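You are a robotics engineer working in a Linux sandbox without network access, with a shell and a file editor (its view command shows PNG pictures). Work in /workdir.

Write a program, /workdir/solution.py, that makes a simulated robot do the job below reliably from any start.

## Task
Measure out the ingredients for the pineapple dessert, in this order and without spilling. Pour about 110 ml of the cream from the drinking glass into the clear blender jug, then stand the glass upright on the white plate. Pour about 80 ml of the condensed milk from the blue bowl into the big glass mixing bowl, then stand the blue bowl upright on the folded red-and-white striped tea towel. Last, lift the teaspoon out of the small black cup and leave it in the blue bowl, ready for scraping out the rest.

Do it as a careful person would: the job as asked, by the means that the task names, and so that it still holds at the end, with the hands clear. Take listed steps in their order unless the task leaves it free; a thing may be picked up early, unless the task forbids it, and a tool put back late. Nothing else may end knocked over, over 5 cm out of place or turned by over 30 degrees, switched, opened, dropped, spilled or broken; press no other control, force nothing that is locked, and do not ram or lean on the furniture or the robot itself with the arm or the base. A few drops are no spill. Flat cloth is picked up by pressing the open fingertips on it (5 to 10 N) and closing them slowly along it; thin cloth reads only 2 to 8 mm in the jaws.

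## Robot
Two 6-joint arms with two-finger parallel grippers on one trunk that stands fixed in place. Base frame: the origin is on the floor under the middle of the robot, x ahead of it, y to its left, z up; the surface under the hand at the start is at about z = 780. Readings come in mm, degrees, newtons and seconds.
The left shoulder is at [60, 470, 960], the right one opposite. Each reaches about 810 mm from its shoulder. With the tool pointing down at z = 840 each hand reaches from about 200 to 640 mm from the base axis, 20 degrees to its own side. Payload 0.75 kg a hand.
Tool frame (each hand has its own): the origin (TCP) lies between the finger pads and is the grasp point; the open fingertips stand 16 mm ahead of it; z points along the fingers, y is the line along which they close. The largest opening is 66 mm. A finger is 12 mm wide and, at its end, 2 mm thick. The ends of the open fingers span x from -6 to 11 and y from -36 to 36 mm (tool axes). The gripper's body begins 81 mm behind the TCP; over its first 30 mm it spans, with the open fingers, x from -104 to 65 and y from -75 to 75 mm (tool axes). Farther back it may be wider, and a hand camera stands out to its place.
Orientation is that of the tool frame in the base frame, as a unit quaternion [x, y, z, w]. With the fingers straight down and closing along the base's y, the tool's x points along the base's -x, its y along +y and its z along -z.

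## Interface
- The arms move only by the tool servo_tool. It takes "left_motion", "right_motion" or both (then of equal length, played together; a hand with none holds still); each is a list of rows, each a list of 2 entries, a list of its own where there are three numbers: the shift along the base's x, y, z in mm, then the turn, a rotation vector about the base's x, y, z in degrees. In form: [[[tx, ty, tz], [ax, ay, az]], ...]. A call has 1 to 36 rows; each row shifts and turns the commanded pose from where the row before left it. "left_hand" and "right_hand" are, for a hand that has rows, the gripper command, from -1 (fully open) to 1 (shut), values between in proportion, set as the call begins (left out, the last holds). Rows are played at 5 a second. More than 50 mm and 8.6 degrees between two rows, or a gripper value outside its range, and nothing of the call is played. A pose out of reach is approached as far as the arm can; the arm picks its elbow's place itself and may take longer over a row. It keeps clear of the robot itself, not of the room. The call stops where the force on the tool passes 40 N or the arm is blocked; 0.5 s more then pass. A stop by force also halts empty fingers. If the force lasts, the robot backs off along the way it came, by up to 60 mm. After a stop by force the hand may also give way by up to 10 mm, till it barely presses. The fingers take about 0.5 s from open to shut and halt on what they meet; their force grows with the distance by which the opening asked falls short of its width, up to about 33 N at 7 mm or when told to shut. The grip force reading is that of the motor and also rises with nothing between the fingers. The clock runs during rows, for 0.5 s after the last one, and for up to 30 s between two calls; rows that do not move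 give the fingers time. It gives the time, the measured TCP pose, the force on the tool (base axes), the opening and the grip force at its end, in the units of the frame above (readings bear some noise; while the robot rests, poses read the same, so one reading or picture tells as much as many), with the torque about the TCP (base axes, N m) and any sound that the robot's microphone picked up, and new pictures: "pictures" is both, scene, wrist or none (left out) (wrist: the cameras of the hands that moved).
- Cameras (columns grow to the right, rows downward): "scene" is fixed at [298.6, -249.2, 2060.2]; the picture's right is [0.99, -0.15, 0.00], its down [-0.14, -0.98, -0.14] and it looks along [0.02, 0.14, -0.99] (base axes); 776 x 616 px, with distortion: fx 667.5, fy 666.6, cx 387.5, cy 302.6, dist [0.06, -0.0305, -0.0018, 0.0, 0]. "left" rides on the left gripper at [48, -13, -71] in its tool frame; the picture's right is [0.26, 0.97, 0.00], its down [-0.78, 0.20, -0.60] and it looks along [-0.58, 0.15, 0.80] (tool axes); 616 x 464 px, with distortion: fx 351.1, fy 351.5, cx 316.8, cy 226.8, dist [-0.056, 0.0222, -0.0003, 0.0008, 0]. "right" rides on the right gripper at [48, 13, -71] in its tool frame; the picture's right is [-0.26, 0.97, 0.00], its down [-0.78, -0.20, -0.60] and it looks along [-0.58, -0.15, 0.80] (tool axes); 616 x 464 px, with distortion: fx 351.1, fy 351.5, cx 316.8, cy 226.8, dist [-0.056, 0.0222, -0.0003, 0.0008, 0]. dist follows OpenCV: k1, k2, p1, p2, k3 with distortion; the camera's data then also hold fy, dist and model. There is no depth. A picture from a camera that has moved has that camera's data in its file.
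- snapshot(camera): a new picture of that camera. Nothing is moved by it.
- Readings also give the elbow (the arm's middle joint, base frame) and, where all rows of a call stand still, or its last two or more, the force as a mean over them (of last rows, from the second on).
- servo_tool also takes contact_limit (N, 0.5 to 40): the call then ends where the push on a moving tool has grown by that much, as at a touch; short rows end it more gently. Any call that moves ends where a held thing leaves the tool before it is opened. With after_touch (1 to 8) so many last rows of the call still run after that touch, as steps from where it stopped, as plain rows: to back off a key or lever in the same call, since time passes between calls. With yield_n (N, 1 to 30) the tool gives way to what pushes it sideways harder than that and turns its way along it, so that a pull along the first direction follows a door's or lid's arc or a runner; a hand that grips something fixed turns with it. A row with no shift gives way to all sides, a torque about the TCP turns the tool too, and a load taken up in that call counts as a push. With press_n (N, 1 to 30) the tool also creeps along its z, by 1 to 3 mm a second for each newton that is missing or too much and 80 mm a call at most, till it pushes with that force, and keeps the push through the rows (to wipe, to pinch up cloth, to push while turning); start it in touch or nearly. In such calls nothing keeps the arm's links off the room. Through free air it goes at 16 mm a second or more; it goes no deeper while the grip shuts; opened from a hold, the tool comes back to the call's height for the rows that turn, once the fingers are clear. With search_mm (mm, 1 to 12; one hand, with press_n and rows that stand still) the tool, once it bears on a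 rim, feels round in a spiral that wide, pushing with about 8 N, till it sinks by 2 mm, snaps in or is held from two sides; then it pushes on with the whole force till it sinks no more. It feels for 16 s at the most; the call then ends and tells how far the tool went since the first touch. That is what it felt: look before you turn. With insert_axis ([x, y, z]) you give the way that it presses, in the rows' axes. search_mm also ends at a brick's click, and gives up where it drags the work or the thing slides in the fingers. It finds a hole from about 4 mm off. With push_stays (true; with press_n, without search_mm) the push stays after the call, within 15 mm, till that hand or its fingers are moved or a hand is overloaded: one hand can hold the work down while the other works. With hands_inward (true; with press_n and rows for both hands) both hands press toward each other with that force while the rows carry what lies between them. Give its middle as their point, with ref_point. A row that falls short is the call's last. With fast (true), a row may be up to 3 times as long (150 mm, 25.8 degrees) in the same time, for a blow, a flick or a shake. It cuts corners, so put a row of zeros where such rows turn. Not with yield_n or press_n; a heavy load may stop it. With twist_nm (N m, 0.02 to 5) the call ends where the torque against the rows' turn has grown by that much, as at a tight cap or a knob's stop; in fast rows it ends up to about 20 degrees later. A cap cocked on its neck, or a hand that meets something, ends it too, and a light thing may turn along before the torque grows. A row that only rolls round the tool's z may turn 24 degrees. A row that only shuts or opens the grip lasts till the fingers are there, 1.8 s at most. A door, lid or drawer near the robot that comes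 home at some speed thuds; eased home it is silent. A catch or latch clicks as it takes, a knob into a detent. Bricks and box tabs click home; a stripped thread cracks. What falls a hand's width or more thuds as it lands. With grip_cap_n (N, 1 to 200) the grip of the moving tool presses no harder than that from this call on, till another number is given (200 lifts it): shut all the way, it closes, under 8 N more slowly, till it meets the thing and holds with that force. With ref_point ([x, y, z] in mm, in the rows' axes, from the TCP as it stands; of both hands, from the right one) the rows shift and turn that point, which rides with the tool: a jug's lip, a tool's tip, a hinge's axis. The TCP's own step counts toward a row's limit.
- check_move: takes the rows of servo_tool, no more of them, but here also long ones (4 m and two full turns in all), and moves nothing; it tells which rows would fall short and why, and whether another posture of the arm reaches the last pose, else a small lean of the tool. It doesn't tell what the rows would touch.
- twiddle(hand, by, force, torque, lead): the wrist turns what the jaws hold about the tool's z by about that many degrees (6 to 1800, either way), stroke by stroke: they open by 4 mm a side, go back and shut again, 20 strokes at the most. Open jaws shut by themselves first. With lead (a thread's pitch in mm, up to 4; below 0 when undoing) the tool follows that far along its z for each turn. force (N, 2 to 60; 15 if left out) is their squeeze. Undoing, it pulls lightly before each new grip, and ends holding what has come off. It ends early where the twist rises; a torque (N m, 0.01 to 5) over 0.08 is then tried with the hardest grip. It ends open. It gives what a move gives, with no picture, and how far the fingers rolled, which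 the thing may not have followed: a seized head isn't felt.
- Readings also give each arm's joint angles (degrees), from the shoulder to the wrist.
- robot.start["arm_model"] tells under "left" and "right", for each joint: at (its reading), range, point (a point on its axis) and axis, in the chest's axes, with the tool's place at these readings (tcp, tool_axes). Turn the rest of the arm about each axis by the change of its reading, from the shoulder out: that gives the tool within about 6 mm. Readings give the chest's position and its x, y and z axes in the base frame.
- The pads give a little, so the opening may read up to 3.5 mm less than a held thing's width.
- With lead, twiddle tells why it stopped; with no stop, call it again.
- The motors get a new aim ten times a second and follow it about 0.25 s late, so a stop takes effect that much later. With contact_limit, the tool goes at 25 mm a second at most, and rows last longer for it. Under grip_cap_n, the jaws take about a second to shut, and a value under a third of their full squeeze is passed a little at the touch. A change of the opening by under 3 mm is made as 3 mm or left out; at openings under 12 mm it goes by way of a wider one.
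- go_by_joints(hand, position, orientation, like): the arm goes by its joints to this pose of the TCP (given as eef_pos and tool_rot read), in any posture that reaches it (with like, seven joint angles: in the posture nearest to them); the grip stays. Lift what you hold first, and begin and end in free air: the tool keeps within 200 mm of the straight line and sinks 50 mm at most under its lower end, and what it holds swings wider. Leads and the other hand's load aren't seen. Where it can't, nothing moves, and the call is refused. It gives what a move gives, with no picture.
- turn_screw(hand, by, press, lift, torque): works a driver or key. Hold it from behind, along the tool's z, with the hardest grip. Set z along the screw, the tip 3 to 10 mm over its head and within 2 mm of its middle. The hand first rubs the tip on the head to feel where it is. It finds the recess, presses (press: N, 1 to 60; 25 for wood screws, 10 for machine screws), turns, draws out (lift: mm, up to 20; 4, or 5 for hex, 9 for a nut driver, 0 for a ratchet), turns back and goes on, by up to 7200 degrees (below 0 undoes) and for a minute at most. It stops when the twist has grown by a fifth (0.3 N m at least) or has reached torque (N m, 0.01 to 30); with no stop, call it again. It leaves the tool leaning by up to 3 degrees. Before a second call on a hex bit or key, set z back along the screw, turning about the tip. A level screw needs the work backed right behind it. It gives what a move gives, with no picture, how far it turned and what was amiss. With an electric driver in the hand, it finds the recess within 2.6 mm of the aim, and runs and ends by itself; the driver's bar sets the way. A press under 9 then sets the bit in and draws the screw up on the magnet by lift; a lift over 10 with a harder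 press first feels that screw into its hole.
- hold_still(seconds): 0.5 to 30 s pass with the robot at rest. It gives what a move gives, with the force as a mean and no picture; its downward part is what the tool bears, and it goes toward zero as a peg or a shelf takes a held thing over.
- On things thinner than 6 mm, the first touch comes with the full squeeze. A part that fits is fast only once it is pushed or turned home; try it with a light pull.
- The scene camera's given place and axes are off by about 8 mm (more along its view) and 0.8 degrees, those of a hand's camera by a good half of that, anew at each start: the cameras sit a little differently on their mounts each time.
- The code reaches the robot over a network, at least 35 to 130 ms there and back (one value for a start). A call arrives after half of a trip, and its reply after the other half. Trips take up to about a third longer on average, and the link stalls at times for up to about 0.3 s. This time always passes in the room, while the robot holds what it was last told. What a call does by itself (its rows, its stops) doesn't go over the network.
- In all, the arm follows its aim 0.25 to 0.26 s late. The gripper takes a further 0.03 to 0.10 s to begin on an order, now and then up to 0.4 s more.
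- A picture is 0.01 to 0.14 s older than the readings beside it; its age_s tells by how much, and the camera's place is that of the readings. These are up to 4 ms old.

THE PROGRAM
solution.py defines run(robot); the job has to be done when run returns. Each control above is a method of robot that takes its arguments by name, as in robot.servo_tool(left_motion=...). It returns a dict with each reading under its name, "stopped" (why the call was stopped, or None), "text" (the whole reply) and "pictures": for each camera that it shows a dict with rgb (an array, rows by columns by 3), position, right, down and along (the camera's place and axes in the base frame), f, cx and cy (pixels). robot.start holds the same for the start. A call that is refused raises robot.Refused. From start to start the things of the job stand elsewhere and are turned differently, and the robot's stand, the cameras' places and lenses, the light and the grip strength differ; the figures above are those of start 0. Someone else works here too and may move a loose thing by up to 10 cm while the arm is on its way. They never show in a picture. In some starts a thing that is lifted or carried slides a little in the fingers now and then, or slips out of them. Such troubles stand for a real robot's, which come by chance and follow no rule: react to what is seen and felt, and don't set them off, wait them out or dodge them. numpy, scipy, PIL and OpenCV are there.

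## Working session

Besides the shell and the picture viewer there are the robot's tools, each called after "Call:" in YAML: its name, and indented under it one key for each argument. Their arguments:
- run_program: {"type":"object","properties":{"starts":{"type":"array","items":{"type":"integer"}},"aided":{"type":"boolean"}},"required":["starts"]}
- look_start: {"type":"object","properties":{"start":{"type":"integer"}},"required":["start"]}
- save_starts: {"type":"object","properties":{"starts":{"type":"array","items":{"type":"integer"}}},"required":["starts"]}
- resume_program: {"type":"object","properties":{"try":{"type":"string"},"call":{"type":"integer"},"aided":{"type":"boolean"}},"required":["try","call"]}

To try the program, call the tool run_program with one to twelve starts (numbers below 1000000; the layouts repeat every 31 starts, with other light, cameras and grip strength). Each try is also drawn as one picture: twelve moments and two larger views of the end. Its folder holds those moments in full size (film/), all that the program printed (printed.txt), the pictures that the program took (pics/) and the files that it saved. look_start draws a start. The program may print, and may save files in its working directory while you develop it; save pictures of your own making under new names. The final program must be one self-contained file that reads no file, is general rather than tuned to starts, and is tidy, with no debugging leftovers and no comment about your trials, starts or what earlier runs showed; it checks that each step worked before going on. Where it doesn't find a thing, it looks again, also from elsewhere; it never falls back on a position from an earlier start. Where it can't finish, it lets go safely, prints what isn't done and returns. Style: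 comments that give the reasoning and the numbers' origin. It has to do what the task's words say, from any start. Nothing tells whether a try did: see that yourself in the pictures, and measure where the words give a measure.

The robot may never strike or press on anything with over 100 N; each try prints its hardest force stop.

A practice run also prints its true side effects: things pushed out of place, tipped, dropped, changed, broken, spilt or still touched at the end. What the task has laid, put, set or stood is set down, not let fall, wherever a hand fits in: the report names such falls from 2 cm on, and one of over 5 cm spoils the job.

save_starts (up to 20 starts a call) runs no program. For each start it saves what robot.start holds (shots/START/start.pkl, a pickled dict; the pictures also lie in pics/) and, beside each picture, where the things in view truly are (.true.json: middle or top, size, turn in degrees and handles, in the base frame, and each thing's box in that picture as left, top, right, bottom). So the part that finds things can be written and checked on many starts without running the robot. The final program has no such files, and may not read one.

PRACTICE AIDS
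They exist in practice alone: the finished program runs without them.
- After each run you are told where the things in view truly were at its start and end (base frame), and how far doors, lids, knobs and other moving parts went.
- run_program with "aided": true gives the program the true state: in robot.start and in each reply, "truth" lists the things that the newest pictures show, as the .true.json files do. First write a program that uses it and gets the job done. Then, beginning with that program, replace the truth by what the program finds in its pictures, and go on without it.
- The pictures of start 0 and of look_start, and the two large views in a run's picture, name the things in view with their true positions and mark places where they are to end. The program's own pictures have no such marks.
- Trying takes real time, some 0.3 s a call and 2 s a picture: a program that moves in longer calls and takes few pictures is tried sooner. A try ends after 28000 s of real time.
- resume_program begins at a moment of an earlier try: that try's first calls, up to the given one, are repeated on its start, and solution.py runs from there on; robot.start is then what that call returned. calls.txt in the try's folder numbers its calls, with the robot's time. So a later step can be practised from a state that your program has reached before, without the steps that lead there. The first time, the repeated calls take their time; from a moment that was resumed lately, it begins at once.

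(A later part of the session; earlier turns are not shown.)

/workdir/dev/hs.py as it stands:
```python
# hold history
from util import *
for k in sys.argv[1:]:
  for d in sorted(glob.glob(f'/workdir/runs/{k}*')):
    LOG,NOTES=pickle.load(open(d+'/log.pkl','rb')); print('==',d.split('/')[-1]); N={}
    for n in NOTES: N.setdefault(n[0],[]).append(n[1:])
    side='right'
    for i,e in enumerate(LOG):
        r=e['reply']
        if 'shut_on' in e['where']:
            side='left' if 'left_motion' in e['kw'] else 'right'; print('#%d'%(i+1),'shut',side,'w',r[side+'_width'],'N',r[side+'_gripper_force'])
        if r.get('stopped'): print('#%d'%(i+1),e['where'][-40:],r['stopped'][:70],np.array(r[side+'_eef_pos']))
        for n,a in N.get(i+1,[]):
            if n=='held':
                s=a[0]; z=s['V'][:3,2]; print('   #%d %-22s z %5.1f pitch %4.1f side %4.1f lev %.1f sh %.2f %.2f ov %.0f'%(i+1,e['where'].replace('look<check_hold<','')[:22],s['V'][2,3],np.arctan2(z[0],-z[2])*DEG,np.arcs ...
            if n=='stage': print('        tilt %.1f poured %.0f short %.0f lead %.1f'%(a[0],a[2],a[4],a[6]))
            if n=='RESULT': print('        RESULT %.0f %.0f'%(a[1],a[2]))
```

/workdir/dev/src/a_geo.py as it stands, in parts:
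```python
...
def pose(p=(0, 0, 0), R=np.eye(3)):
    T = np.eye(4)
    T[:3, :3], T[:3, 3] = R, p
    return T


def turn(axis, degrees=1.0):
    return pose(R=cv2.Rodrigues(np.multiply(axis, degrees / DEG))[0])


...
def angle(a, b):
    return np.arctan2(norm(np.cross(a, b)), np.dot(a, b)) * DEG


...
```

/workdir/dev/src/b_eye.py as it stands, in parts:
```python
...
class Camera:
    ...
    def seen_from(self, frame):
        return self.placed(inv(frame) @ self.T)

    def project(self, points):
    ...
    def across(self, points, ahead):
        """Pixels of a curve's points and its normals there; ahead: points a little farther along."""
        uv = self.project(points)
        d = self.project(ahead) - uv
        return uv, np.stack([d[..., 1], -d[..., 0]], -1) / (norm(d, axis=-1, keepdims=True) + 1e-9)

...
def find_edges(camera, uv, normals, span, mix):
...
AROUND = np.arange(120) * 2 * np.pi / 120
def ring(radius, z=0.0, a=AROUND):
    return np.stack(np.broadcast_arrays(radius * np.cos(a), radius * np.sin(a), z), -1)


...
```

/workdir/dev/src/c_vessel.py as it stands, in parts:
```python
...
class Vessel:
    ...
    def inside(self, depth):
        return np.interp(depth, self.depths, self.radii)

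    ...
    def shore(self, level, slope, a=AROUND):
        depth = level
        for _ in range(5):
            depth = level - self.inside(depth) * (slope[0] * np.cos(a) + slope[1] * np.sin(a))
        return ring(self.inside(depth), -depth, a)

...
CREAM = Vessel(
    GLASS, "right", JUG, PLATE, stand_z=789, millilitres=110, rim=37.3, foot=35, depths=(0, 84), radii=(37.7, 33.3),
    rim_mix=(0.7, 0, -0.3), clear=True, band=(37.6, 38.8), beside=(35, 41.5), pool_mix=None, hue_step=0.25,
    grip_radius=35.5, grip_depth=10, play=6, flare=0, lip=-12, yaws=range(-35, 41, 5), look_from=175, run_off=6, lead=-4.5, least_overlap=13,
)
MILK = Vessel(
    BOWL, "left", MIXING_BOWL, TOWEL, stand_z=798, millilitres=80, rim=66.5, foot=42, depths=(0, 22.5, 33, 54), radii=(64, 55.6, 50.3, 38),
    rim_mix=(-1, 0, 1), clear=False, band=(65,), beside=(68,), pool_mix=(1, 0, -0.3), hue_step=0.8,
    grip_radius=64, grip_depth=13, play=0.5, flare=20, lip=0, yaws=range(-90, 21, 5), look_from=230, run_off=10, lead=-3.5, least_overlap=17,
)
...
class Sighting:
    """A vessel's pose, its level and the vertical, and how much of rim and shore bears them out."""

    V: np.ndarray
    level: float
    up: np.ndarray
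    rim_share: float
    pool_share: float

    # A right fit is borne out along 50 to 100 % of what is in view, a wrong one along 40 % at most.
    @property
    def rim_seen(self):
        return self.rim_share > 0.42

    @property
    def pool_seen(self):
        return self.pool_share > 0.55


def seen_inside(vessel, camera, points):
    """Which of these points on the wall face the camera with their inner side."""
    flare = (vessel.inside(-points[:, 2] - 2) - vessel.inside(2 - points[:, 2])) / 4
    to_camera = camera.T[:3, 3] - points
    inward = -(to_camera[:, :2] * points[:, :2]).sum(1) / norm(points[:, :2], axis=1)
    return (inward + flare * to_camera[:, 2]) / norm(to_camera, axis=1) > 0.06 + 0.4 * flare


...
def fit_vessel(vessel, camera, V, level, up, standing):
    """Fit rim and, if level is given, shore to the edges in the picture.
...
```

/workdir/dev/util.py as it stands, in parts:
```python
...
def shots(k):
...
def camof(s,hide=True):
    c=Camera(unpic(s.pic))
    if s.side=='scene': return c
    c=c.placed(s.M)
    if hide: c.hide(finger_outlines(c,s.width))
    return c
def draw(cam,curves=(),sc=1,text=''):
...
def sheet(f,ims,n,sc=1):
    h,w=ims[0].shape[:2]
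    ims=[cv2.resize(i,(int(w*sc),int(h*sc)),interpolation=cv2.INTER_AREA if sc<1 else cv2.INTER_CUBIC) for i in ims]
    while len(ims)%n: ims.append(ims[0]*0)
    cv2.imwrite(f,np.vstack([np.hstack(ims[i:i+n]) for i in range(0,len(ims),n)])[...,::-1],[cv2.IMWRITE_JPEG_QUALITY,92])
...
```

Call:
run_program:
  starts: [1,12,16]
  aided: true

```text
start 1: the program ran to its end; ended at 758 s after 233 calls; force stops 0; side effects: spilled 204 ml or g; something was spilt; picture: runs/019_start1/film.png
truly, at the start (base frame, mm): drinking glass middle [527.0, -309.0, 826.0], turned 6.0 degrees; blender jug middle [430.0, -60.0, 891.0], turned -90.0 degrees; side plate middle [304.0, -320.0, 790.0], turned -179.0 degrees; blue bowl middle [460.0, 110.0, 811.0], turned -90.0 degrees; glass mixing bowl middle [460.0, 310.0, 830.0], turned -90.0 degrees; folded tea towel middle [290.0, 100.0, 788.0], turned -90.0 degrees; teaspoon middle [592.0, 124.0, 834.0], turned -75.0 degrees; filler cap middle [320.0, 700.0, 801.0], turned -90.0 degrees; blender lid middle [320.0, 700.0, 792.0], turned -90.0 degrees
truly, at the end (base frame, mm): drinking glass middle [308.0, -322.0, 832.0], turned 42.0 degrees; blender jug middle [430.0, -60.0, 891.0], turned -90.0 degrees; side plate middle [304.0, -320.0, 790.0], turned -179.0 degrees; blue bowl middle [271.0, 101.0, 827.0], turned -107.0 degrees; glass mixing bowl middle [460.0, 310.0, 830.0], turned -90.0 degrees; folded tea towel middle [290.0, 100.0, 788.0], turned -90.0 degrees; teaspoon middle [592.0, 124.0, 834.0], turned -75.0 degrees; whisk middle [610.0, 635.0, 807.0], turned 2.0 degrees
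truly, parts that move: blender speed dial turns from 0 (shut) to 135 (open) degrees: 0 at the start, 0 to 0 on the way, 0 at the end; pulse button slides from 0 (shut) to 3 (open) mm: -0 at the start, -0 to -0 on the way, -0 at the end
  21.6 -42.9] share 1.00 1.00 205.74 23.26
#141 best tilt the blue bowl 47.80 -55
#153 held p [-5.1 59.  15.5] ax [ 27.2  20.7 -46. ] lev 29.26 up [ 31.2  22.6 -42.4] share 0.98 1.00 160.31 19.28
#153 stage 29.11 poured 60.12 short 19.88 lead -2.17
#153 best tilt the blue bowl 47.91 -50
#164 held p [-4.8 59.2 15.3] ax [ 27.2  20.4 -46.1] lev 29.79 up [ 27.8  22.5 -44.8] share 1.00 1.00 155.76 19.35
#164 stage 30.02 poured 4.55 short 15.33 lead -2.60
#164 best tilt the blue bowl 47.83 -50
#176 held p [-4.7 59.2 15.5] ax [ 27.1  20.3 -46.2] lev 30.08 up [ 27.9  22.3 -44.8] share 0.98 1.00 153.32 19.17
#176 stage 31.33 poured 2.44 short 12.89 lead -4.60
#176 best tilt the blue bowl 47.57 -55
#187 held p [-4.7 59.2 16. ] ax [ 27.   20.1 -46.4] lev 30.94 up [ 28.3  22.7 -44.3] share 0.96 1.00 146.20 18.59
#187 stage 33.92 poured 7.12 short 5.77 lead -5.46
#187 best tilt the blue bowl 47.58 -55
#198 held p [-4.6 59.2 16.1] ax [ 26.9  20.  -46.4] lev 31.80 up [ 28.   22.3 -44.7] share 0.96 1.00 139.13 18.46
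#198 stage 34.75 poured 7.08 short -1.30 lead -5.51
#199 spot blender jug [ 442.7  -71.6 1001. ] 0.74
#199 spot white plate [ 320.2 -311.8  800. ] 0.76
#199 spot mixing bowl [466.8 316.6 881. ] 0.65
#199 spot tea towel [287.9 107.6 798. ] 0.60
#199 spot black cup [607.7 103.7 836. ] 0.95
#199 spot saucepan [761.8 136.3 878. ] 0.99
#199 best set down the blue bowl 25.86 -55
#199 carry [[0. 0. 0.] 0 0] 47.67
#202 spot tea towel [379.9  15.4 798. ] 0.09
#202 best uncover the tea towel 23.67 
#202 carry [[0. 0. 0.] 0 0] 33.98
#204 spot tea towel [295.1 104.3 798. ] 0.66
#204 carry [[0. 0. 0.] 0 40] 46.00
#211 held p [-4.7 59.1 15.2] ax [ 26.7  20.6 -46.3] lev 31.17 up [ 27.3  21.  -45.8] share 1.00 0.98 144.29 19.68
#213 down 871.20 5.00 -1.86
#214 down 868.90 4.40 -2.06
#215 down 865.80 3.90 -1.46
#216 down 863.40 3.80 -1.56
#217 down 861.10 4.40 -1.76
#218 down 858.00 4.80 -1.16
#219 down 857.80 7.50 -3.46
#220 down 857.80 11.40 -5.96
#224 best grip the blue bowl 32.70 -55
#224 travel 61.83
#226 standing p [-47.6  22.2 184.8] ax [ 31.7  17.6 -44.3] lev 0.00 up [ 31.7  17.6 -44.3] share 1.00 0.00 475.13
#229 standing p [-31.9  12.  139.3] ax [ 31.   19.4 -44.1] lev 31.05 up [ 31.   19.4 -44.1] share 1.00 1.00 145.21
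#231 standing p [-32.5  12.3 138.4] ax [ 31.1  19.3 -44.1] lev 31.06 up [ 31.1  19.3 -44.1] share 1.00 1.00 145.14
#231 RESULT blue bowl 81.30 75.26
#231 travel 98.21
#234 spot tea towel [325.1 106.8 798. ] 0.47
Poured 75 ml from the blue bowl.
Done.

start 12: the program ran to its end; ended at 713 s after 257 calls; force stops 0; side effects: spilled 196 ml or g; something was spilt; picture: runs/019_start12/film.png
truly, at the start (base frame, mm): drinking glass middle [500.0, -315.0, 826.0], turned 57.0 degrees; blender jug middle [430.0, -60.0, 891.0], turned -90.0 degrees; side plate middle [305.0, -316.0, 790.0], turned -105.0 degrees; blue bowl middle [460.0, 110.0, 811.0], turned -90.0 degrees; glass mixing bowl middle [345.0, 349.0, 830.0], turned 93.0 degrees; folded tea towel middle [290.0, 100.0, 788.0], turned -90.0 degrees; teaspoon middle [592.0, 124.0, 834.0], turned -75.0 degrees; filler cap middle [320.0, 700.0, 801.0], turned -90.0 degrees; blender lid middle [320.0, 700.0, 792.0], turned -90.0 degrees
truly, at the end (base frame, mm): drinking glass middle [304.0, -317.0, 832.0], turned 98.0 degrees; blender jug middle [430.0, -60.0, 891.0], turned -90.0 degrees; side plate middle [305.0, -316.0, 790.0], turned -105.0 degrees; blue bowl middle [293.0, 106.0, 827.0], turned -94.0 degrees; glass mixing bowl middle [345.0, 349.0, 830.0], turned 93.0 degrees; folded tea towel middle [290.0, 100.0, 788.0], turned -90.0 degrees; teaspoon middle [592.0, 124.0, 834.0], turned -75.0 degrees; filler cap middle [320.0, 700.0, 801.0], turned -90.0 degrees; blender lid middle [320.0, 700.0, 792.0], turned -90.0 degrees; kitchen scale tare button middle [504.0, 715.0, 799.0], slid to -0.0 (shut 0.0, open 2.0); whisk middle [610.0, 635.0, 807.0], turned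 2.0 degrees
truly, parts that move: kitchen scale tare button slides from 0 (shut) to 2 (open) mm: -0 at the start, -0 to -0 on the way, -0 at the end; blender speed dial turns from 0 (shut) to 135 (open) degrees: 0 at the start, 0 to 0 on the way, 0 at the end; jug safety pin slides from 0 (shut) to 5 (open) mm: -0 at the start, -0 to -0 on the way, -0 at the end; pulse button slides from 0 (shut) to 3 (open) mm: -0 at the start, -0 to -0 on the way, -0 at the end
[ 31.6  19.7 -43.6] share 0.96 0.00 475.13
#178 miss 0 0.80 [455.   95.2 846.3]
#183 held p [-5.  59.5 10.4] ax [ 31.2  20.  -43.7] lev 23.15 up [ 31.3  19.7 -43.8] share 1.00 1.00 215.72 22.32
#184 calspot 84.32 [475.  135.2 900. ]
#184 best tilt the blue bowl 47.96 -55
#184 carry [[ 0. 90.  0.] 0 0] 23.57
#188 held p [-5.7 59.3 10.9] ax [ 30.7  20.9 -43.6] lev 23.15 up [ 31.1  20.5 -43.6] share 1.00 1.00 215.77 22.46
#188 best tilt the blue bowl 47.87 -55
#199 held p [-5.7 59.3 11.2] ax [ 30.5  20.9 -43.8] lev 26.82 up [ 30.6  22.  -43.2] share 1.00 1.00 181.65 22.19
#199 stage 29.05 poured 38.22 short 41.78 lead -4.33
#199 best tilt the blue bowl 47.85 -55
#211 held p [-5.2 59.3 11.3] ax [ 30.5  20.3 -44. ] lev 29.55 up [ 30.4  22.2 -43.2] share 0.98 1.00 157.85 21.93
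#211 stage 32.45 poured 23.80 short 17.98 lead -5.25
#211 best tilt the blue bowl 47.87 -55
#222 held p [-5.  59.4 11.6] ax [ 30.4  20.  -44.2] lev 31.65 up [ 30.8  21.7 -43.2] share 1.00 1.00 140.33 21.52
#222 stage 34.39 poured 17.52 short 0.45 lead -5.29
#223 spot blender jug [ 430.5  -89.2 1001. ] 0.79
#223 spot white plate [ 303.2 -329.7  800. ] 0.84
#223 spot mixing bowl [219.5 235.1 881. ] 0.40
#223 spot tea towel [284.4  91.3 798. ] 0.69
#223 spot black cup [601.   83.2 836. ] 0.94
#223 spot saucepan [757.1 113.5 878. ] 1.00
#223 best set down the blue bowl 26.29 -55
#223 carry [[0. 0. 0.] 0 0] 47.96
#226 spot tea towel [242.1   8.  798. ] 0.10
#226 best uncover the tea towel 23.25 
#226 carry [[0. 0. 0.] 0 0] 47.92
#230 spot tea towel [283.3  89.3 798. ] 0.69
#230 carry [[0. 0. 0.] 0 0] 48.00
#234 held p [-5.1 59.1 11.1] ax [ 30.2  20.1 -44.3] lev 31.33 up [ 31.5  20.8 -43.1] share 1.00 0.96 142.93 21.92
#236 down 868.10 4.80 -1.17
#237 down 865.00 5.10 -0.57
#238 down 862.50 4.60 -0.57
#239 down 860.00 4.70 -0.57
#240 down 857.90 4.60 -0.97
#241 down 855.20 5.20 -0.77
#242 down 853.40 5.70 -1.47
#243 down 852.70 7.70 -3.27
#244 down 852.20 11.20 -5.27
#248 best grip the blue bowl 30.00 -60
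#248 travel 65.20
#250 standing p [-44.8  30.6 185.9] ax [ 32.8  16.7 -43.9] lev 0.00 up [ 32.8  16.7 -43.9] share 1.00 0.00 475.13
#253 standing p [-37.5   7.6 143.6] ax [ 31.6  19.9 -43.5] lev 31.30 up [ 31.6  19.9 -43.5] share 1.00 1.00 143.21
#255 standing p [-36.7  10.3 141.5] ax [ 31.4  19.5 -43.8] lev 31.29 up [ 31.4  19.5 -43.8] share 1.00 1.00 143.25
#255 RESULT blue bowl 79.55 76.65
#255 travel 102.32
#258 spot tea towel [264.6  88.6 798. ] 0.62
Poured 77 ml from the blue bowl.
Done.

start 16: the program ran to its end; ended at 817 s after 323 calls; force stops 0; side effects: spilled 207 ml or g; something was spilt; picture: runs/019_start16/film.png
truly, at the start (base frame, mm): drinking glass middle [621.0, -324.0, 826.0], turned 146.0 degrees; blender jug middle [387.0, -109.0, 891.0], turned 168.0 degrees; side plate middle [356.0, -378.0, 790.0], turned -3.0 degrees; blue bowl middle [510.0, 110.0, 811.0], turned -90.0 degrees; glass mixing bowl middle [510.0, 310.0, 830.0], turned -90.0 degrees; folded tea towel middle [340.0, 100.0, 788.0], turned -90.0 degrees; teaspoon middle [642.0, 124.0, 834.0], turned -75.0 degrees; filler cap middle [370.0, 700.0, 801.0], turned -90.0 degrees; blender lid middle [370.0, 700.0, 792.0], turned -90.0 degrees
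truly, at the end (base frame, mm): drinking glass middle [365.0, -387.0, 832.0], turned 171.0 degrees; blender jug middle [387.0, -109.0, 891.0], turned 168.0 degrees; side plate middle [356.0, -378.0, 790.0], turned -3.0 degrees; blue bowl middle [332.0, 93.0, 827.0], turned -57.0 degrees; glass mixing bowl middle [510.0, 310.0, 830.0], turned -90.0 degrees; folded tea towel middle [340.0, 100.0, 788.0], turned -90.0 degrees; teaspoon middle [642.0, 124.0, 834.0], turned -75.0 degrees; filler cap middle [370.0, 700.0, 801.0], turned -90.0 degrees; blender lid middle [370.0, 700.0, 792.0], turned -90.0 degrees; kitchen scale tare button middle [554.0, 715.0, 799.0], slid to -0.0 (shut 0.0, open 2.0)
truly, parts that move: kitchen scale tare button slides from 0 (shut) to 2 (open) mm: -0 at the start, -0 to -0 on the way, -0 at the end; blender speed dial turns from 0 (shut) to 135 (open) degrees: 0 at the start, 0 to 0 on the way, 0 at the end; jug safety pin slides from 0 (shut) to 5 (open) mm: -0 at the start, -0 to -0 on the way, -0 at the end; pulse button slides from 0 (shut) to 3 (open) mm: -0 at the start, -0 to -0 on the way, -0 at the end
ax [ 30.5  18.6 -44.8] lev 0.00 up [ 30.5  18.6 -44.8] share 1.00 0.00 475.13
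#244 miss 55 10.07 [513.4 131.2 838.4]
#249 standing p [-21.7  59.7  30. ] ax [ 30.5  17.9 -45.1] lev 0.00 up [ 30.5  17.9 -45.1] share 0.97 0.00 475.13
#249 miss 30 2.06 [513.1 130.5 838.1]
#252 standing p [-4.8 59.5  8.4] ax [ 30.6  17.7 -45.1] lev 0.00 up [ 30.6  17.7 -45.1] share 0.77 0.00 475.13
#252 miss 0 1.35 [513.6 130.8 837. ]
#257 held p [-4.4 59.5 11.4] ax [ 29.4  20.1 -44.9] lev 22.48 up [ 31.2  17.8 -44.6] share 0.90 1.00 222.20 22.18
#258 calspot 80.00 [513.6  30.8 900. ]
#258 best tilt the blue bowl 42.66 -75
#258 carry [[-90.   0.   0.] 0.50 0] 27.67
#262 held p [-4.7 58.8  9.2] ax [ 29.2  21.1 -44.6] lev 21.94 up [ 30.2  17.5 -45.5] share 0.94 0.98 227.50 24.57
#262 best tilt the blue bowl 41.55 -70
#278 held p [-4.2 59.2 11.2] ax [ 29.3  19.9 -45. ] lev 29.82 up [ 30.3  18.8 -44.9] share 1.00 0.98 155.51 22.26
#278 stage 29.16 poured 64.51 short 15.19 lead -1.71
#278 best tilt the blue bowl 43.60 -70
#290 held p [-4.2 59.2 11.1] ax [ 29.2  20.  -45.1] lev 31.31 up [ 30.3  18.  -45.2] share 1.00 0.94 143.14 22.38
#290 stage 29.66 poured 12.37 short 2.82 lead -0.87
#291 spot blender jug [ 364.2  -83.7 1001. ] 0.83
#291 spot white plate [ 353.8 -357.4  800. ] 0.94
#291 spot mixing bowl [507.9 329.7 881. ] 0.47
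#291 spot tea towel [329.5 118.6 798. ] 0.64
#291 spot black cup [758.8 120.1 836. ] 0.32
#291 spot saucepan [799.6 144.9 878. ] 0.99
#291 best set down the blue bowl 38.36 -15
#291 carry [[0. 0. 0.] 0 0] 47.35
#295 spot tea towel [324.4  18.2 798. ] 0.11
#295 best uncover the tea towel 23.25 
#295 carry [[0. 0. 0.] 0 0] 47.82
#300 spot tea towel [334.5 121.5 798. ] 0.66
#300 carry [[0. 0. 0.] 0.50 0] 47.79
#304 held p [-2.5 60.5 20.1] ax [ 24.3  18.  -48.7] lev 32.35 up [ 27.2  22.5 -45.2] share 0.78 1.00 134.62 14.51
#308 down 877.40 -5.90 14.03
#309 down 876.90 -4.20 12.03
#310 down 876.60 -2.20 9.83
#311 down 875.70 -0.70 8.23
#315 best grip the blue bowl 47.57 -35
#315 travel 82.70
#317 standing p [-69.4  -2.4 211.6] ax [ 28.6  22.2 -44.4] lev 0.00 up [ 28.6  22.2 -44.4] share 1.00 0.00 475.13
#319 standing p [-29.    9.2 148.4] ax [ 28.6  22.4 -44.3] lev 31.23 up [ 28.6  22.4 -44.3] share 0.95 0.65 143.74
#321 standing p [-33.1  10.5 139.5] ax [ 31.   20.2 -43.8] lev 30.96 up [ 31.   20.2 -43.8] share 0.96 0.69 145.98
#321 RESULT blue bowl 77.18 75.46
#321 travel 66.07
#324 spot tea towel [279.4 117.6 798. ] 0.45
Poured 75 ml from the blue bowl.
Done.
```

```bash
cd /workdir/dev; python3 hs.py 019 | cut -c1-110; grep -h Trying /workdir/runs/019*/printed.txt; grep -h "standing.*lev [1-9]" /workdir/runs/019_start1/printed.txt | sed -E 's/p \[.*lev/lev/; s/up.*share//'
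```

```text
== 019_start1
#23 shut right w 7.2 N 23.0
   #27 pick                   z  -5.2 pitch 29.4 side  3.8 lev 41.9 sh 0.86 0.91 ov 23
   #32 pour<_table_pour       z  -4.1 pitch 27.0 side  4.0 lev 42.8 sh 0.78 0.59 ov 22
   #45 pour<_table_pour       z  -5.7 pitch 29.1 side  5.5 lev 54.7 sh 0.87 0.37 ov 25
   #48 pour<_table_pour       z   3.8 pitch 24.5 side  3.7 lev 59.6 sh 0.36 0.66 ov 14
   #51 pour<_table_pour       z  -1.1 pitch 24.3 side  4.2 lev 64.5 sh 0.68 0.68 ov 20
        tilt 71.3 poured 85 short 25 lead -6.8
   #67 pour<_table_pour       z   2.1 pitch 18.2 side  3.8 lev 72.0 sh 0.67 0.70 ov 17
        tilt 76.1 poured 27 short -2 lead -5.4
   #73 set_down<stand         z   2.4 pitch 18.0 side  3.0 lev 71.2 sh 0.77 0.93 ov 16
        RESULT 112 122
#132 shut left w 4.9 N 23.1
   #136 pick                   z  10.0 pitch 35.0 side 20.2 lev 23.8 sh 1.00 1.00 ov 23
   #141 pour<_table_pour       z   9.8 pitch 34.9 side 20.6 lev 24.2 sh 1.00 1.00 ov 23
   #153 pour<_table_pour       z  15.5 pitch 30.5 side 21.2 lev 29.3 sh 0.98 1.00 ov 19
        tilt 29.1 poured 60 short 20 lead -2.2
   #164 pour<_table_pour       z  15.3 pitch 30.5 side 20.9 lev 29.8 sh 1.00 1.00 ov 19
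        tilt 30.0 poured 5 short 15 lead -2.6
   #176 pour<_table_pour       z  15.5 pitch 30.3 side 20.8 lev 30.1 sh 0.98 1.00 ov 19
        tilt 31.3 poured 2 short 13 lead -4.6
   #187 pour<_table_pour       z  16.0 pitch 30.2 side 20.6 lev 30.9 sh 0.96 1.00 ov 19
        tilt 33.9 poured 7 short 6 lead -5.5
   #198 pour<_table_pour       z  16.1 pitch 30.1 side 20.5 lev 31.8 sh 0.96 1.00 ov 18
        tilt 34.8 poured 7 short -1 lead -5.5
   #211 set_down<stand         z  15.2 pitch 30.0 side 21.1 lev 31.2 sh 1.00 0.98 ov 20
        RESULT 81 75
== 019_start12
#34 shut right w 7.2 N 27.0
   #38 pick                   z  -5.4 pitch 30.7 side  2.8 lev 29.5 sh 0.86 0.91 ov 22
   #43 pour<_table_pour       z  -5.5 pitch 31.2 side  2.7 lev 29.3 sh 0.89 0.75 ov 22
   #55 pour<_table_pour       z  -3.9 pitch 25.6 side  3.5 lev 45.5 sh 0.50 0.72 ov 22
        tilt 60.7 poured 62 short 48 lead -9.0
   #69 pour<_table_pour       z  -4.6 pitch 27.9 side  1.7 lev 38.3 sh 0.50 0.32 ov 22
   #72 pour<_table_pour       z  -4.2 pitch 26.1 side  1.4 lev 41.1 sh 0.53 0.35 ov 22
   #75 pour<_table_pour       z  -4.4 pitch 24.6 side  1.7 lev 45.3 sh 0.53 0.43 ov 22
   #79 set_down<recover       z  -3.7 pitch 21.8 side  1.3 lev 54.5 sh 0.60 0.81 ov 21
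        RESULT 62 108
#122 shut right w 7.0 N 27.0
   #126 pick                   z  -5.7 pitch 31.9 side  3.4 lev 54.8 sh 0.97 0.92 ov 22
   #134 set_down<stand         z  -5.5 pitch 31.5 side  3.4 lev 54.9 sh 0.85 0.85 ov 22
        RESULT 108 101
#179 shut left w 5.3 N 27.1
   #183 pick                   z  10.4 pitch 35.6 side 20.4 lev 23.2 sh 1.00 1.00 ov 22
   #188 pour<_table_pour       z  10.9 pitch 35.2 side 21.4 lev 23.1 sh 1.00 1.00 ov 22
   #199 pour<_table_pour       z  11.2 pitch 34.9 side 21.3 lev 26.8 sh 1.00 1.00 ov 22
        tilt 29.1 poured 38 short 42 lead -4.3
   #211 pour<_table_pour       z  11.3 pitch 34.7 side 20.8 lev 29.5 sh 0.98 1.00 ov 22
        tilt 32.5 poured 24 short 18 lead -5.2
   #222 pour<_table_pour       z  11.6 pitch 34.5 side 20.5 lev 31.6 sh 1.00 1.00 ov 22
        tilt 34.4 poured 18 short 0 lead -5.3
   #234 set_down<stand         z  11.1 pitch 34.2 side 20.6 lev 31.3 sh 1.00 0.96 ov 22
        RESULT 80 77
== 019_start16
#26 shut right w 7.1 N 33.0
   #30 pick                   z  -7.9 pitch 27.9 side  2.4 lev 33.0 sh 0.85 0.96 ov 24
   #35 pour<_table_pour       z  -7.8 pitch 27.9 side  2.2 lev 32.8 sh 0.88 0.90 ov 24
   #48 pour<_table_pour       z  -7.2 pitch 25.0 side  2.3 lev 50.3 sh 0.80 0.83 ov 24
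        tilt 63.2 poured 68 short 42 lead -8.8
   #63 pour<_table_pour       z  -0.3 pitch 18.2 side -2.6 lev 53.7 sh 0.37 0.79 ov 15
   #66 pour<_table_pour       z  -4.4 pitch 19.0 side -1.2 lev 57.6 sh 0.67 0.71 ov 21
        tilt 70.3 poured 28 short 14 lead -9.0
   #71 set_down<recover       z  -4.4 pitch 15.2 side -1.0 lev 58.4 sh 0.53 0.85 ov 21
        RESULT 96 113
#120 shut right w 7.1 N 33.4
   #124 pick                   z -10.6 pitch 33.0 side -1.8 lev 59.6 sh 0.90 0.92 ov 24
   #132 set_down<stand         z -10.4 pitch 32.1 side -1.0 lev 60.1 sh 0.83 0.90 ov 25
        RESULT 113 108
#189 shut left w 3.6 N 32.7
   #193 pick                   z  11.7 pitch 35.3 side 16.8 lev 23.1 sh 0.89 1.00 ov 21
   #199 pour<_table_pour       z  13.4 pitch 33.7 side 21.5 lev 22.8 sh 1.00 0.32 ov 21
   #202 pour<_table_pour       z  13.5 pitch 33.7 side 21.5 lev 22.9 sh 1.00 0.23 ov 21
   #206 pour<_table_pour       z  13.6 pitch 33.6 side 21.5 lev 23.0 sh 1.00 0.25 ov 21
   #211 set_down<recover       z  14.0 pitch 33.4 side 21.2 lev 22.2 sh 0.88 1.00 ov 20
        RESULT 0 0
#253 shut left w 4.2 N 32.8
   #257 pick                   z  11.4 pitch 33.2 side 20.5 lev 22.5 sh 0.90 1.00 ov 22
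   #262 pour<_table_pour       z   9.2 pitch 33.3 side 21.6 lev 21.9 sh 0.94 0.98 ov 25
   #278 pour<_table_pour       z  11.2 pitch 33.0 side 20.4 lev 29.8 sh 1.00 0.98 ov 22
        tilt 29.2 poured 65 short 15 lead -1.7
   #290 pour<_table_pour       z  11.1 pitch 32.9 side 20.4 lev 31.3 sh 1.00 0.94 ov 22
        tilt 29.7 poured 12 short 3 lead -0.9
   #304 set_down<stand         z  20.1 pitch 26.5 side 18.3 lev 32.4 sh 0.78 1.00 ov 15
        RESULT 77 75
Trying again: cannot see how the drinking glass hangs.
Trying again: no free way to tilt the drinking glass.
Trying again: cannot see how the blue bowl hangs.
#11 standing lev 43.15  0.85 0.94 151.63
#13 standing lev 42.37  0.86 0.98 154.74
#15 standing lev 42.23  0.84 1.00 155.28
#93 standing lev 74.72  0.89 0.56 32.79
#96 standing lev 74.31  0.88 0.53 34.27
#98 standing lev 74.71  0.87 0.57 32.83
#107 standing lev 22.65  1.00 1.00 220.52
#110 standing lev 22.68  1.00 1.00 220.26
#118 standing lev 22.65  1.00 0.97 220.53
#120 standing lev 22.67  1.00 0.98 220.33
#229 standing lev 31.05  1.00 1.00 145.21
#231 standing lev 31.06  1.00 1.00 145.14
```

View /workdir/runs/019_start1/film.png

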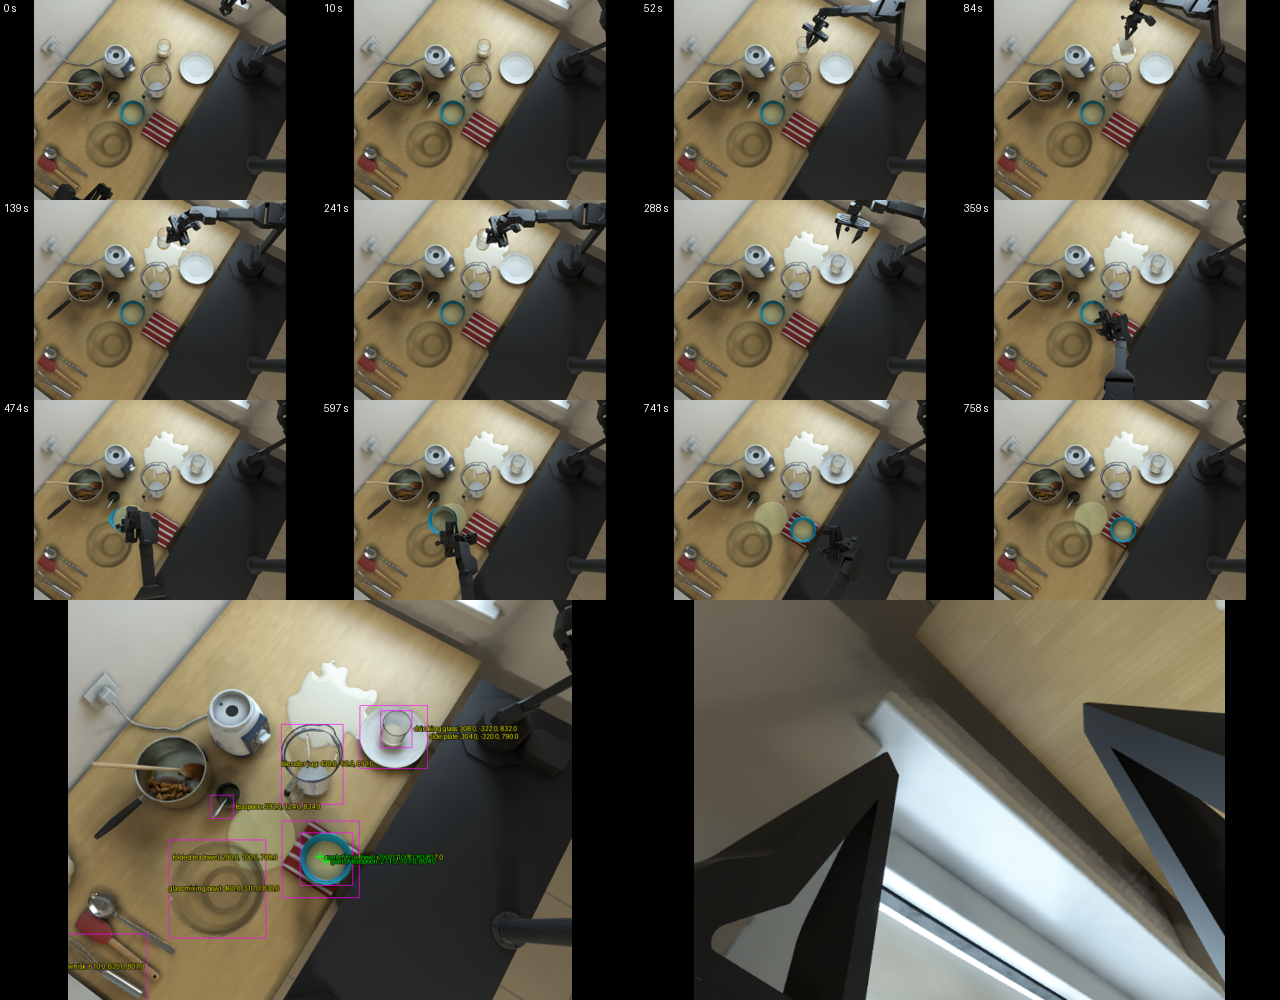

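```bash
cd /workdir; printf 'def run(robot):\n    robot.hold_still(seconds=1)\n' > solution.py; for k in 1 12 16; do echo == $k; grep -n "stage\|RESULT" runs/019_start$k/printed.txt | head -4 | cut -c1-90; done; sed -n '66,70p' runs/019_start1/calls.txt | cut -c1-120
```

```text
== 1
37:#51 stage 71.26 poured 84.89 short 25.11 lead -6.83
40:#67 stage 76.14 poured 27.47 short -2.37 lead -5.39
69:#98 RESULT drinking glass 112.37 122.20
103:#153 stage 29.11 poured 60.12 short 19.88 lead -2.17
== 12
41:#55 stage 60.73 poured 61.92 short 48.08 lead -9.00
67:#108 RESULT drinking glass 61.92 107.71
106:#157 RESULT drinking glass 107.71 100.51
133:#199 stage 29.05 poured 38.22 short 41.78 lead -4.33
== 16
34:#48 stage 63.17 poured 67.87 short 42.13 lead -8.78
38:#66 stage 70.27 poured 28.00 short 14.12 lead -9.00
63:#103 RESULT drinking glass 95.88 112.55
104:#156 RESULT drinking glass 112.55 107.88
66 246.8 s snapshot
67 247.4 s snapshot
68 253.0 s servo_tool
69 257.0 s servo_tool
70 257.2 s snapshot
```

Call:
resume_program:
  try: "019_start16"
  call: 72
  aided: true

```text
start 16: the program ran to its end; ended at 238 s after 1 calls; force stops 0; side effects: spilled 108 ml or g; cream glass is still touched; something was spilt; picture: runs/020_start16/film.png
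truly, at the start (base frame, mm): drinking glass middle [621.0, -324.0, 826.0], turned 146.0 degrees; blender jug middle [387.0, -109.0, 891.0], turned 168.0 degrees; side plate middle [356.0, -378.0, 790.0], turned -3.0 degrees; blue bowl middle [510.0, 110.0, 811.0], turned -90.0 degrees; glass mixing bowl middle [510.0, 310.0, 830.0], turned -90.0 degrees; folded tea towel middle [340.0, 100.0, 788.0], turned -90.0 degrees; teaspoon middle [642.0, 124.0, 834.0], turned -75.0 degrees; filler cap middle [370.0, 700.0, 801.0], turned -90.0 degrees; blender lid middle [370.0, 700.0, 792.0], turned -90.0 degrees
truly, at the end (base frame, mm): drinking glass middle [616.0, -318.0, 841.0], turned 152.0 degrees; blender jug middle [387.0, -109.0, 891.0], turned 168.0 degrees; side plate middle [356.0, -378.0, 790.0], turned -3.0 degrees; blue bowl middle [510.0, 110.0, 811.0], turned -90.0 degrees; glass mixing bowl middle [510.0, 310.0, 830.0], turned -90.0 degrees; folded tea towel middle [340.0, 100.0, 788.0], turned -90.0 degrees; teaspoon middle [642.0, 124.0, 834.0], turned -75.0 degrees; blender speed dial middle [657.0, -91.0, 857.0], turned to 0.0 degrees (shut 0.0, open 135.0); blender base middle [745.0, -91.0, 857.0], turned -90.0 degrees; filler cap middle [370.0, 700.0, 801.0], turned -90.0 degrees; blender lid middle [370.0, 700.0, 792.0], turned -90.0 degrees; small black cup middle [648.0, 95.0, 808.0], turned -90.0 degrees; kitchen scale tare button middle [554.0, 715.0, 799.0], slid to -0.0 (shut 0.0, open 2.0)
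truly, parts that move: kitchen scale tare button slides from 0 (shut) to 2 (open) mm: -0 at the start, -0 to -0 on the way, -0 at the end; blender speed dial turns from 0 (shut) to 135 (open) degrees: 0 at the start, 0 to 0 on the way, 0 at the end
```

Call:
resume_program:
  try: "019_start12"
  call: 79
  aided: true

```text
start 12: the program ran to its end; ended at 277 s after 1 calls; force stops 0; side effects: spilled 102 ml or g; cream glass is still touched; something was spilt; picture: runs/021_start12/film.png
truly, at the start (base frame, mm): drinking glass middle [500.0, -315.0, 826.0], turned 57.0 degrees; blender jug middle [430.0, -60.0, 891.0], turned -90.0 degrees; side plate middle [305.0, -316.0, 790.0], turned -105.0 degrees; blue bowl middle [460.0, 110.0, 811.0], turned -90.0 degrees; glass mixing bowl middle [345.0, 349.0, 830.0], turned 93.0 degrees; folded tea towel middle [290.0, 100.0, 788.0], turned -90.0 degrees; teaspoon middle [592.0, 124.0, 834.0], turned -75.0 degrees; filler cap middle [320.0, 700.0, 801.0], turned -90.0 degrees; blender lid middle [320.0, 700.0, 792.0], turned -90.0 degrees
truly, at the end (base frame, mm): drinking glass middle [501.0, -315.0, 849.0], turned 71.0 degrees; blender jug middle [430.0, -60.0, 891.0], turned -90.0 degrees; side plate middle [305.0, -316.0, 790.0], turned -105.0 degrees; blue bowl middle [460.0, 110.0, 811.0], turned -90.0 degrees; glass mixing bowl middle [345.0, 349.0, 830.0], turned 93.0 degrees; folded tea towel middle [290.0, 100.0, 788.0], turned -90.0 degrees; teaspoon middle [592.0, 124.0, 834.0], turned -75.0 degrees; blender speed dial middle [607.0, -91.0, 857.0], turned to 0.0 degrees (shut 0.0, open 135.0); blender base middle [695.0, -91.0, 857.0], turned -90.0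 degrees; filler cap middle [320.0, 700.0, 801.0], turned -90.0 degrees; blender lid middle [320.0, 700.0, 792.0], turned -90.0 degrees; jug safety pin middle [733.0, -91.0, 919.0], slid to -0.0 (shut 0.0, open 5.0); kitchen scale tare button middle [504.0, 715.0, 799.0], slid to -0.0 (shut 0.0, open 2.0); whisk middle [610.0, 635.0, 807.0], turned 2.0 degrees; small black cup middle [598.0, 95.0, 808.0], turned -90.0 degrees
truly, parts that move: blender speed dial turns from 0 (shut) to 135 (open) degrees: 0 at the start, 0 to 0 on the way, 0 at the end; jug safety pin slides from 0 (shut) to 5 (open) mm: -0 at the start, -0 to -0 on the way, -0 at the end; kitchen scale tare button slides from 0 (shut) to 2 (open) mm: -0 at the start, -0 to -0 on the way, -0 at the end
```

Call:
resume_program:
  try: "019_start1"
  call: 73
  aided: true

```text
start 1: the program ran to its end; ended at 268 s after 1 calls; force stops 0; side effects: spilled 112 ml or g; cream glass is still touched; something was spilt; picture: runs/022_start1/film.png
truly, at the start (base frame, mm): drinking glass middle [527.0, -309.0, 826.0], turned 6.0 degrees; blender jug middle [430.0, -60.0, 891.0], turned -90.0 degrees; side plate middle [304.0, -320.0, 790.0], turned -179.0 degrees; blue bowl middle [460.0, 110.0, 811.0], turned -90.0 degrees; glass mixing bowl middle [460.0, 310.0, 830.0], turned -90.0 degrees; folded tea towel middle [290.0, 100.0, 788.0], turned -90.0 degrees; teaspoon middle [592.0, 124.0, 834.0], turned -75.0 degrees; filler cap middle [320.0, 700.0, 801.0], turned -90.0 degrees; blender lid middle [320.0, 700.0, 792.0], turned -90.0 degrees
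truly, at the end (base frame, mm): drinking glass middle [304.0, -327.0, 851.0], turned 39.0 degrees; blender jug middle [430.0, -60.0, 891.0], turned -90.0 degrees; side plate middle [304.0, -320.0, 790.0], turned -179.0 degrees; blue bowl middle [460.0, 110.0, 811.0], turned -90.0 degrees; glass mixing bowl middle [460.0, 310.0, 830.0], turned -90.0 degrees; folded tea towel middle [290.0, 100.0, 788.0], turned -90.0 degrees; teaspoon middle [592.0, 124.0, 834.0], turned -75.0 degrees; filler cap middle [320.0, 700.0, 801.0], turned -90.0 degrees; blender lid middle [320.0, 700.0, 792.0], turned -90.0 degrees; blender speed dial middle [607.0, -91.0, 857.0], turned to 0.0 degrees (shut 0.0, open 135.0); whisk middle [610.0, 635.0, 807.0], turned 2.0 degrees
truly, parts that move: blender speed dial turns from 0 (shut) to 135 (open) degrees: 0 at the start, 0 to 0 on the way, 0 at the end
```

```bash
cd /workdir/dev; cat > cal2.py <<'E'
# free shore radius and level from oblique pictures
from util import *
from scipy.optimize import least_squares
side=sys.argv[1]; v=MILK if side=='left' else CREAM
for k in sys.argv[2:]:
  for s in shots(k):
    for n in s.notes:
        if s.side!=side or n[0] not in('standing','held') or not isinstance(n[1][0],dict): continue
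        d=n[1][0]
        if n[0]=='held' or d['rim_share']<.45: continue
        cam=camof(s); V=d['V']; L=d['level']
        if not L: continue
        r=fit_vessel(v,cam,V,L,d['up'],True)
        if not(r.rim_share>.8 and r.pool_share>.8): continue
        V=r.V; x=np.r_[0,0,0,0,0,r.level,v.inside(r.level)]
        def eye(x): return cam.seen_from(V@pose(x[:3])@turn([x[3],x[4],0]))
        def curves(x,a=AROUND): return ring(v.rim,0.,a),ring(x[6],-x[5],a)
        for span in(3,2,2):
            E=[]
            for P,A,mix,allr in zip(curves(x),curves(x,AROUND+.01),(v.rim_mix,v.pool_mix),(v.clear,False)):
                uv,nn=eye(x).across(P,A); f,st=find_edges(eye(x),uv,-nn,span,mix)
                good=(st>max(2,.2*np.percentile(st,90)))&(seen_inside(v,eye(x),P-2*Z)|allr)
                E.append((f,nn*good[:,None]))
            o=least_squares(lambda x:np.concatenate([((eye(x).project(P)-f)*nn).sum(1) for P,(f,nn) in zip(curves(x),E)]),x,loss='cauchy',f_scale=.4); x=o.x
        C=np.sqrt(np.diag(inv(o.jac.T@o.jac)))*.3; c=eye(x).T[:3,3]
        print(k[1:].replace('_start','_'),s.i,'d %.0f obl %.0f  model L %.1f r %.1f  free L %.1f r %.1f  sd %.1f %.1f'%(norm(c),angle(c,Z),r.level,v.inside(r.level),x[5],x[6],C[5],C[6]))
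E
python3 cal2.py left 019_start1 019_start12 019_start16 018_start7 018_start3 018_start1 018_start12
```

```text
19_1 107 d 236 obl 28  model L 22.7 r 55.5  free L 22.3 r 55.4  sd 0.1 0.0
19_1 110 d 228 obl 29  model L 22.7 r 55.5  free L 22.3 r 55.4  sd 0.1 0.0
19_1 118 d 232 obl 30  model L 22.7 r 55.5  free L 22.3 r 55.4  sd 0.1 0.0
19_1 120 d 229 obl 30  model L 22.7 r 55.5  free L 22.3 r 55.4  sd 0.1 0.0
19_1 229 d 230 obl 29  model L 31.1 r 51.3  free L 31.8 r 51.5  sd 0.1 0.0
19_1 231 d 230 obl 29  model L 31.1 r 51.3  free L 31.8 r 51.5  sd 0.1 0.0
19_12 166 d 231 obl 26  model L 22.7 r 55.5  free L 22.1 r 55.3  sd 0.1 0.0
19_12 168 d 229 obl 28  model L 22.7 r 55.5  free L 22.3 r 55.4  sd 0.1 0.0
19_12 253 d 231 obl 29  model L 31.3 r 51.2  free L 32.0 r 51.4  sd 0.1 0.0
19_12 255 d 229 obl 29  model L 31.3 r 51.2  free L 32.1 r 51.4  sd 0.1 0.0
19_16 165 d 235 obl 35  model L 22.6 r 55.5  free L 22.2 r 55.4  sd 0.1 0.1
19_16 168 d 224 obl 30  model L 22.7 r 55.5  free L 22.3 r 55.4  sd 0.1 0.0
19_16 176 d 234 obl 29  model L 22.7 r 55.5  free L 22.3 r 55.4  sd 0.1 0.0
19_16 178 d 229 obl 29  model L 22.7 r 55.5  free L 22.3 r 55.4  sd 0.1 0.0
19_16 237 d 234 obl 30  model L 22.7 r 55.5  free L 22.4 r 55.4  sd 0.1 0.0
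19_16 239 d 230 obl 29  model L 22.7 r 55.5  free L 22.3 r 55.4  sd 0.1 0.0
18_7 141 d 234 obl 29  model L 22.6 r 55.5  free L 22.2 r 55.4  sd 0.1 0.0
18_7 144 d 230 obl 29  model L 22.6 r 55.5  free L 22.1 r 55.4  sd 0.1 0.0
18_7 219 d 232 obl 29  model L 28.0 r 52.8  free L 28.3 r 52.9  sd 0.2 0.0
18_7 221 d 230 obl 29  model L 28.0 r 52.8  free L 28.4 r 52.9  sd 0.2 0.0
18_3 150 d 234 obl 28  model L 22.5 r 55.6  free L 22.3 r 55.5  sd 0.1 0.0
18_3 152 d 229 obl 29  model L 22.5 r 55.6  free L 22.2 r 55.5  sd 0.1 0.0
18_3 253 d 231 obl 30  model L 31.1 r 51.3  free L 31.6 r 51.4  sd 0.1 0.0
18_3 255 d 230 obl 29  model L 31.0 r 51.3  free L 31.8 r 51.5  sd 0.2 0.0
18_3 310 d 232 obl 29  model L 30.9 r 51.4  free L 31.5 r 51.5  sd 0.1 0.0
18_3 312 d 230 obl 29  model L 30.9 r 51.4  free L 31.3 r 51.5  sd 0.2 0.0
18_1 103 d 240 obl 28  model L 22.7 r 55.5  free L 22.4 r 55.4  sd 0.1 0.0
18_1 106 d 228 obl 29  model L 22.7 r 55.5  free L 22.3 r 55.4  sd 0.1 0.0
18_1 114 d 230 obl 30  model L 22.7 r 55.5  free L 22.3 r 55.4  sd 0.1 0.0
18_1 116 d 230 obl 29  model L 22.7 r 55.5  free L 22.3 r 55.4  sd 0.1 0.0
18_1 205 d 229 obl 29  model L 32.0 r 50.8  free L 32.9 r 51.1  sd 0.1 0.0
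18_1 207 d 228 obl 29  model L 32.0 r 50.8  free L 32.9 r 51.1  sd 0.1 0.0
18_12 144 d 232 obl 26  model L 22.8 r 55.5  free L 22.1 r 55.3  sd 0.1 0.0
18_12 146 d 230 obl 28  model L 22.7 r 55.5  free L 22.2 r 55.3  sd 0.1 0.0
18_12 248 d 230 obl 29  model L 31.9 r 50.9  free L 32.7 r 51.1  sd 0.1 0.0
18_12 250 d 227 obl 29  model L 31.9 r 50.9  free L 32.8 r 51.1  sd 0.1 0.0
```

```bash
cd /workdir/dev; cat hv.py; cat > hz.py <<'E'
# zoomed overlays: RUN:id,id
from util import *
ims=[]
for a in sys.argv[3:]:
    k,ids=a.split(':'); ids=list(map(int,ids.split(',')))
    for s in shots(k):
        if s.i in ids:
            d=[n[1][0] for n in s.notes if n[0] in('standing','held')][0]; v=CREAM if s.side=='right' else MILK
            c=camof(s,False).seen_from(d['V']); u=d['up']@d['V'][:3,:3]
            curves=[ring(v.rim,0,AROUND[::3]),v.shore(d['level'],-u[:2]/u[2],AROUND[::3])]
            uv=c.project(curves[0]); lo=np.clip(uv.min(0)-8,0,None); hi=np.minimum(uv.max(0)+8,(615,463)); sc=600/max(hi-lo)
            im=draw(c,curves,sc); x,y=(lo*sc).astype(int); o=np.zeros((600,600,3),np.uint8); t=im[y:y+600,x:x+600]; o[:t.shape[0],:t.shape[1]]=t
            cv2.putText(o,'%s #%d L%.1f %.2f %.2f'%(k[4:],s.i,d['level'],d['rim_share'],d['pool_share']),(5,590),0,.7,(255,255,0),2); ims.append(o)
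sheet('s.jpg',ims,int(sys.argv[1]),float(sys.argv[2]))
E
python3 hz.py 4 .8 019_start16:199,278,290,304,321 019_start1:153,198,231
```

```text
from util import *
ims=[]; C={}
for a in sys.argv[3:]:
    k,i=a.split(':'); C[k]=C.get(k) or {s.i:s for s in shots(k)}
    for i in i.split(','):
        s=C[k][int(i)]; d=[n[1][0] for n in s.notes if n[0] in('held','standing')][0]
        im=overlay(s,CREAM if s.side=='right' else MILK,d,False,1.5)[:600,324:].copy(); cv2.putText(im,k+':'+i,(5,im.shape[0]-10),0,.7,(255,255,0),2); ims.append(im)
sheet('s.jpg',ims,int(sys.argv[1]),float(sys.argv[2]))
```

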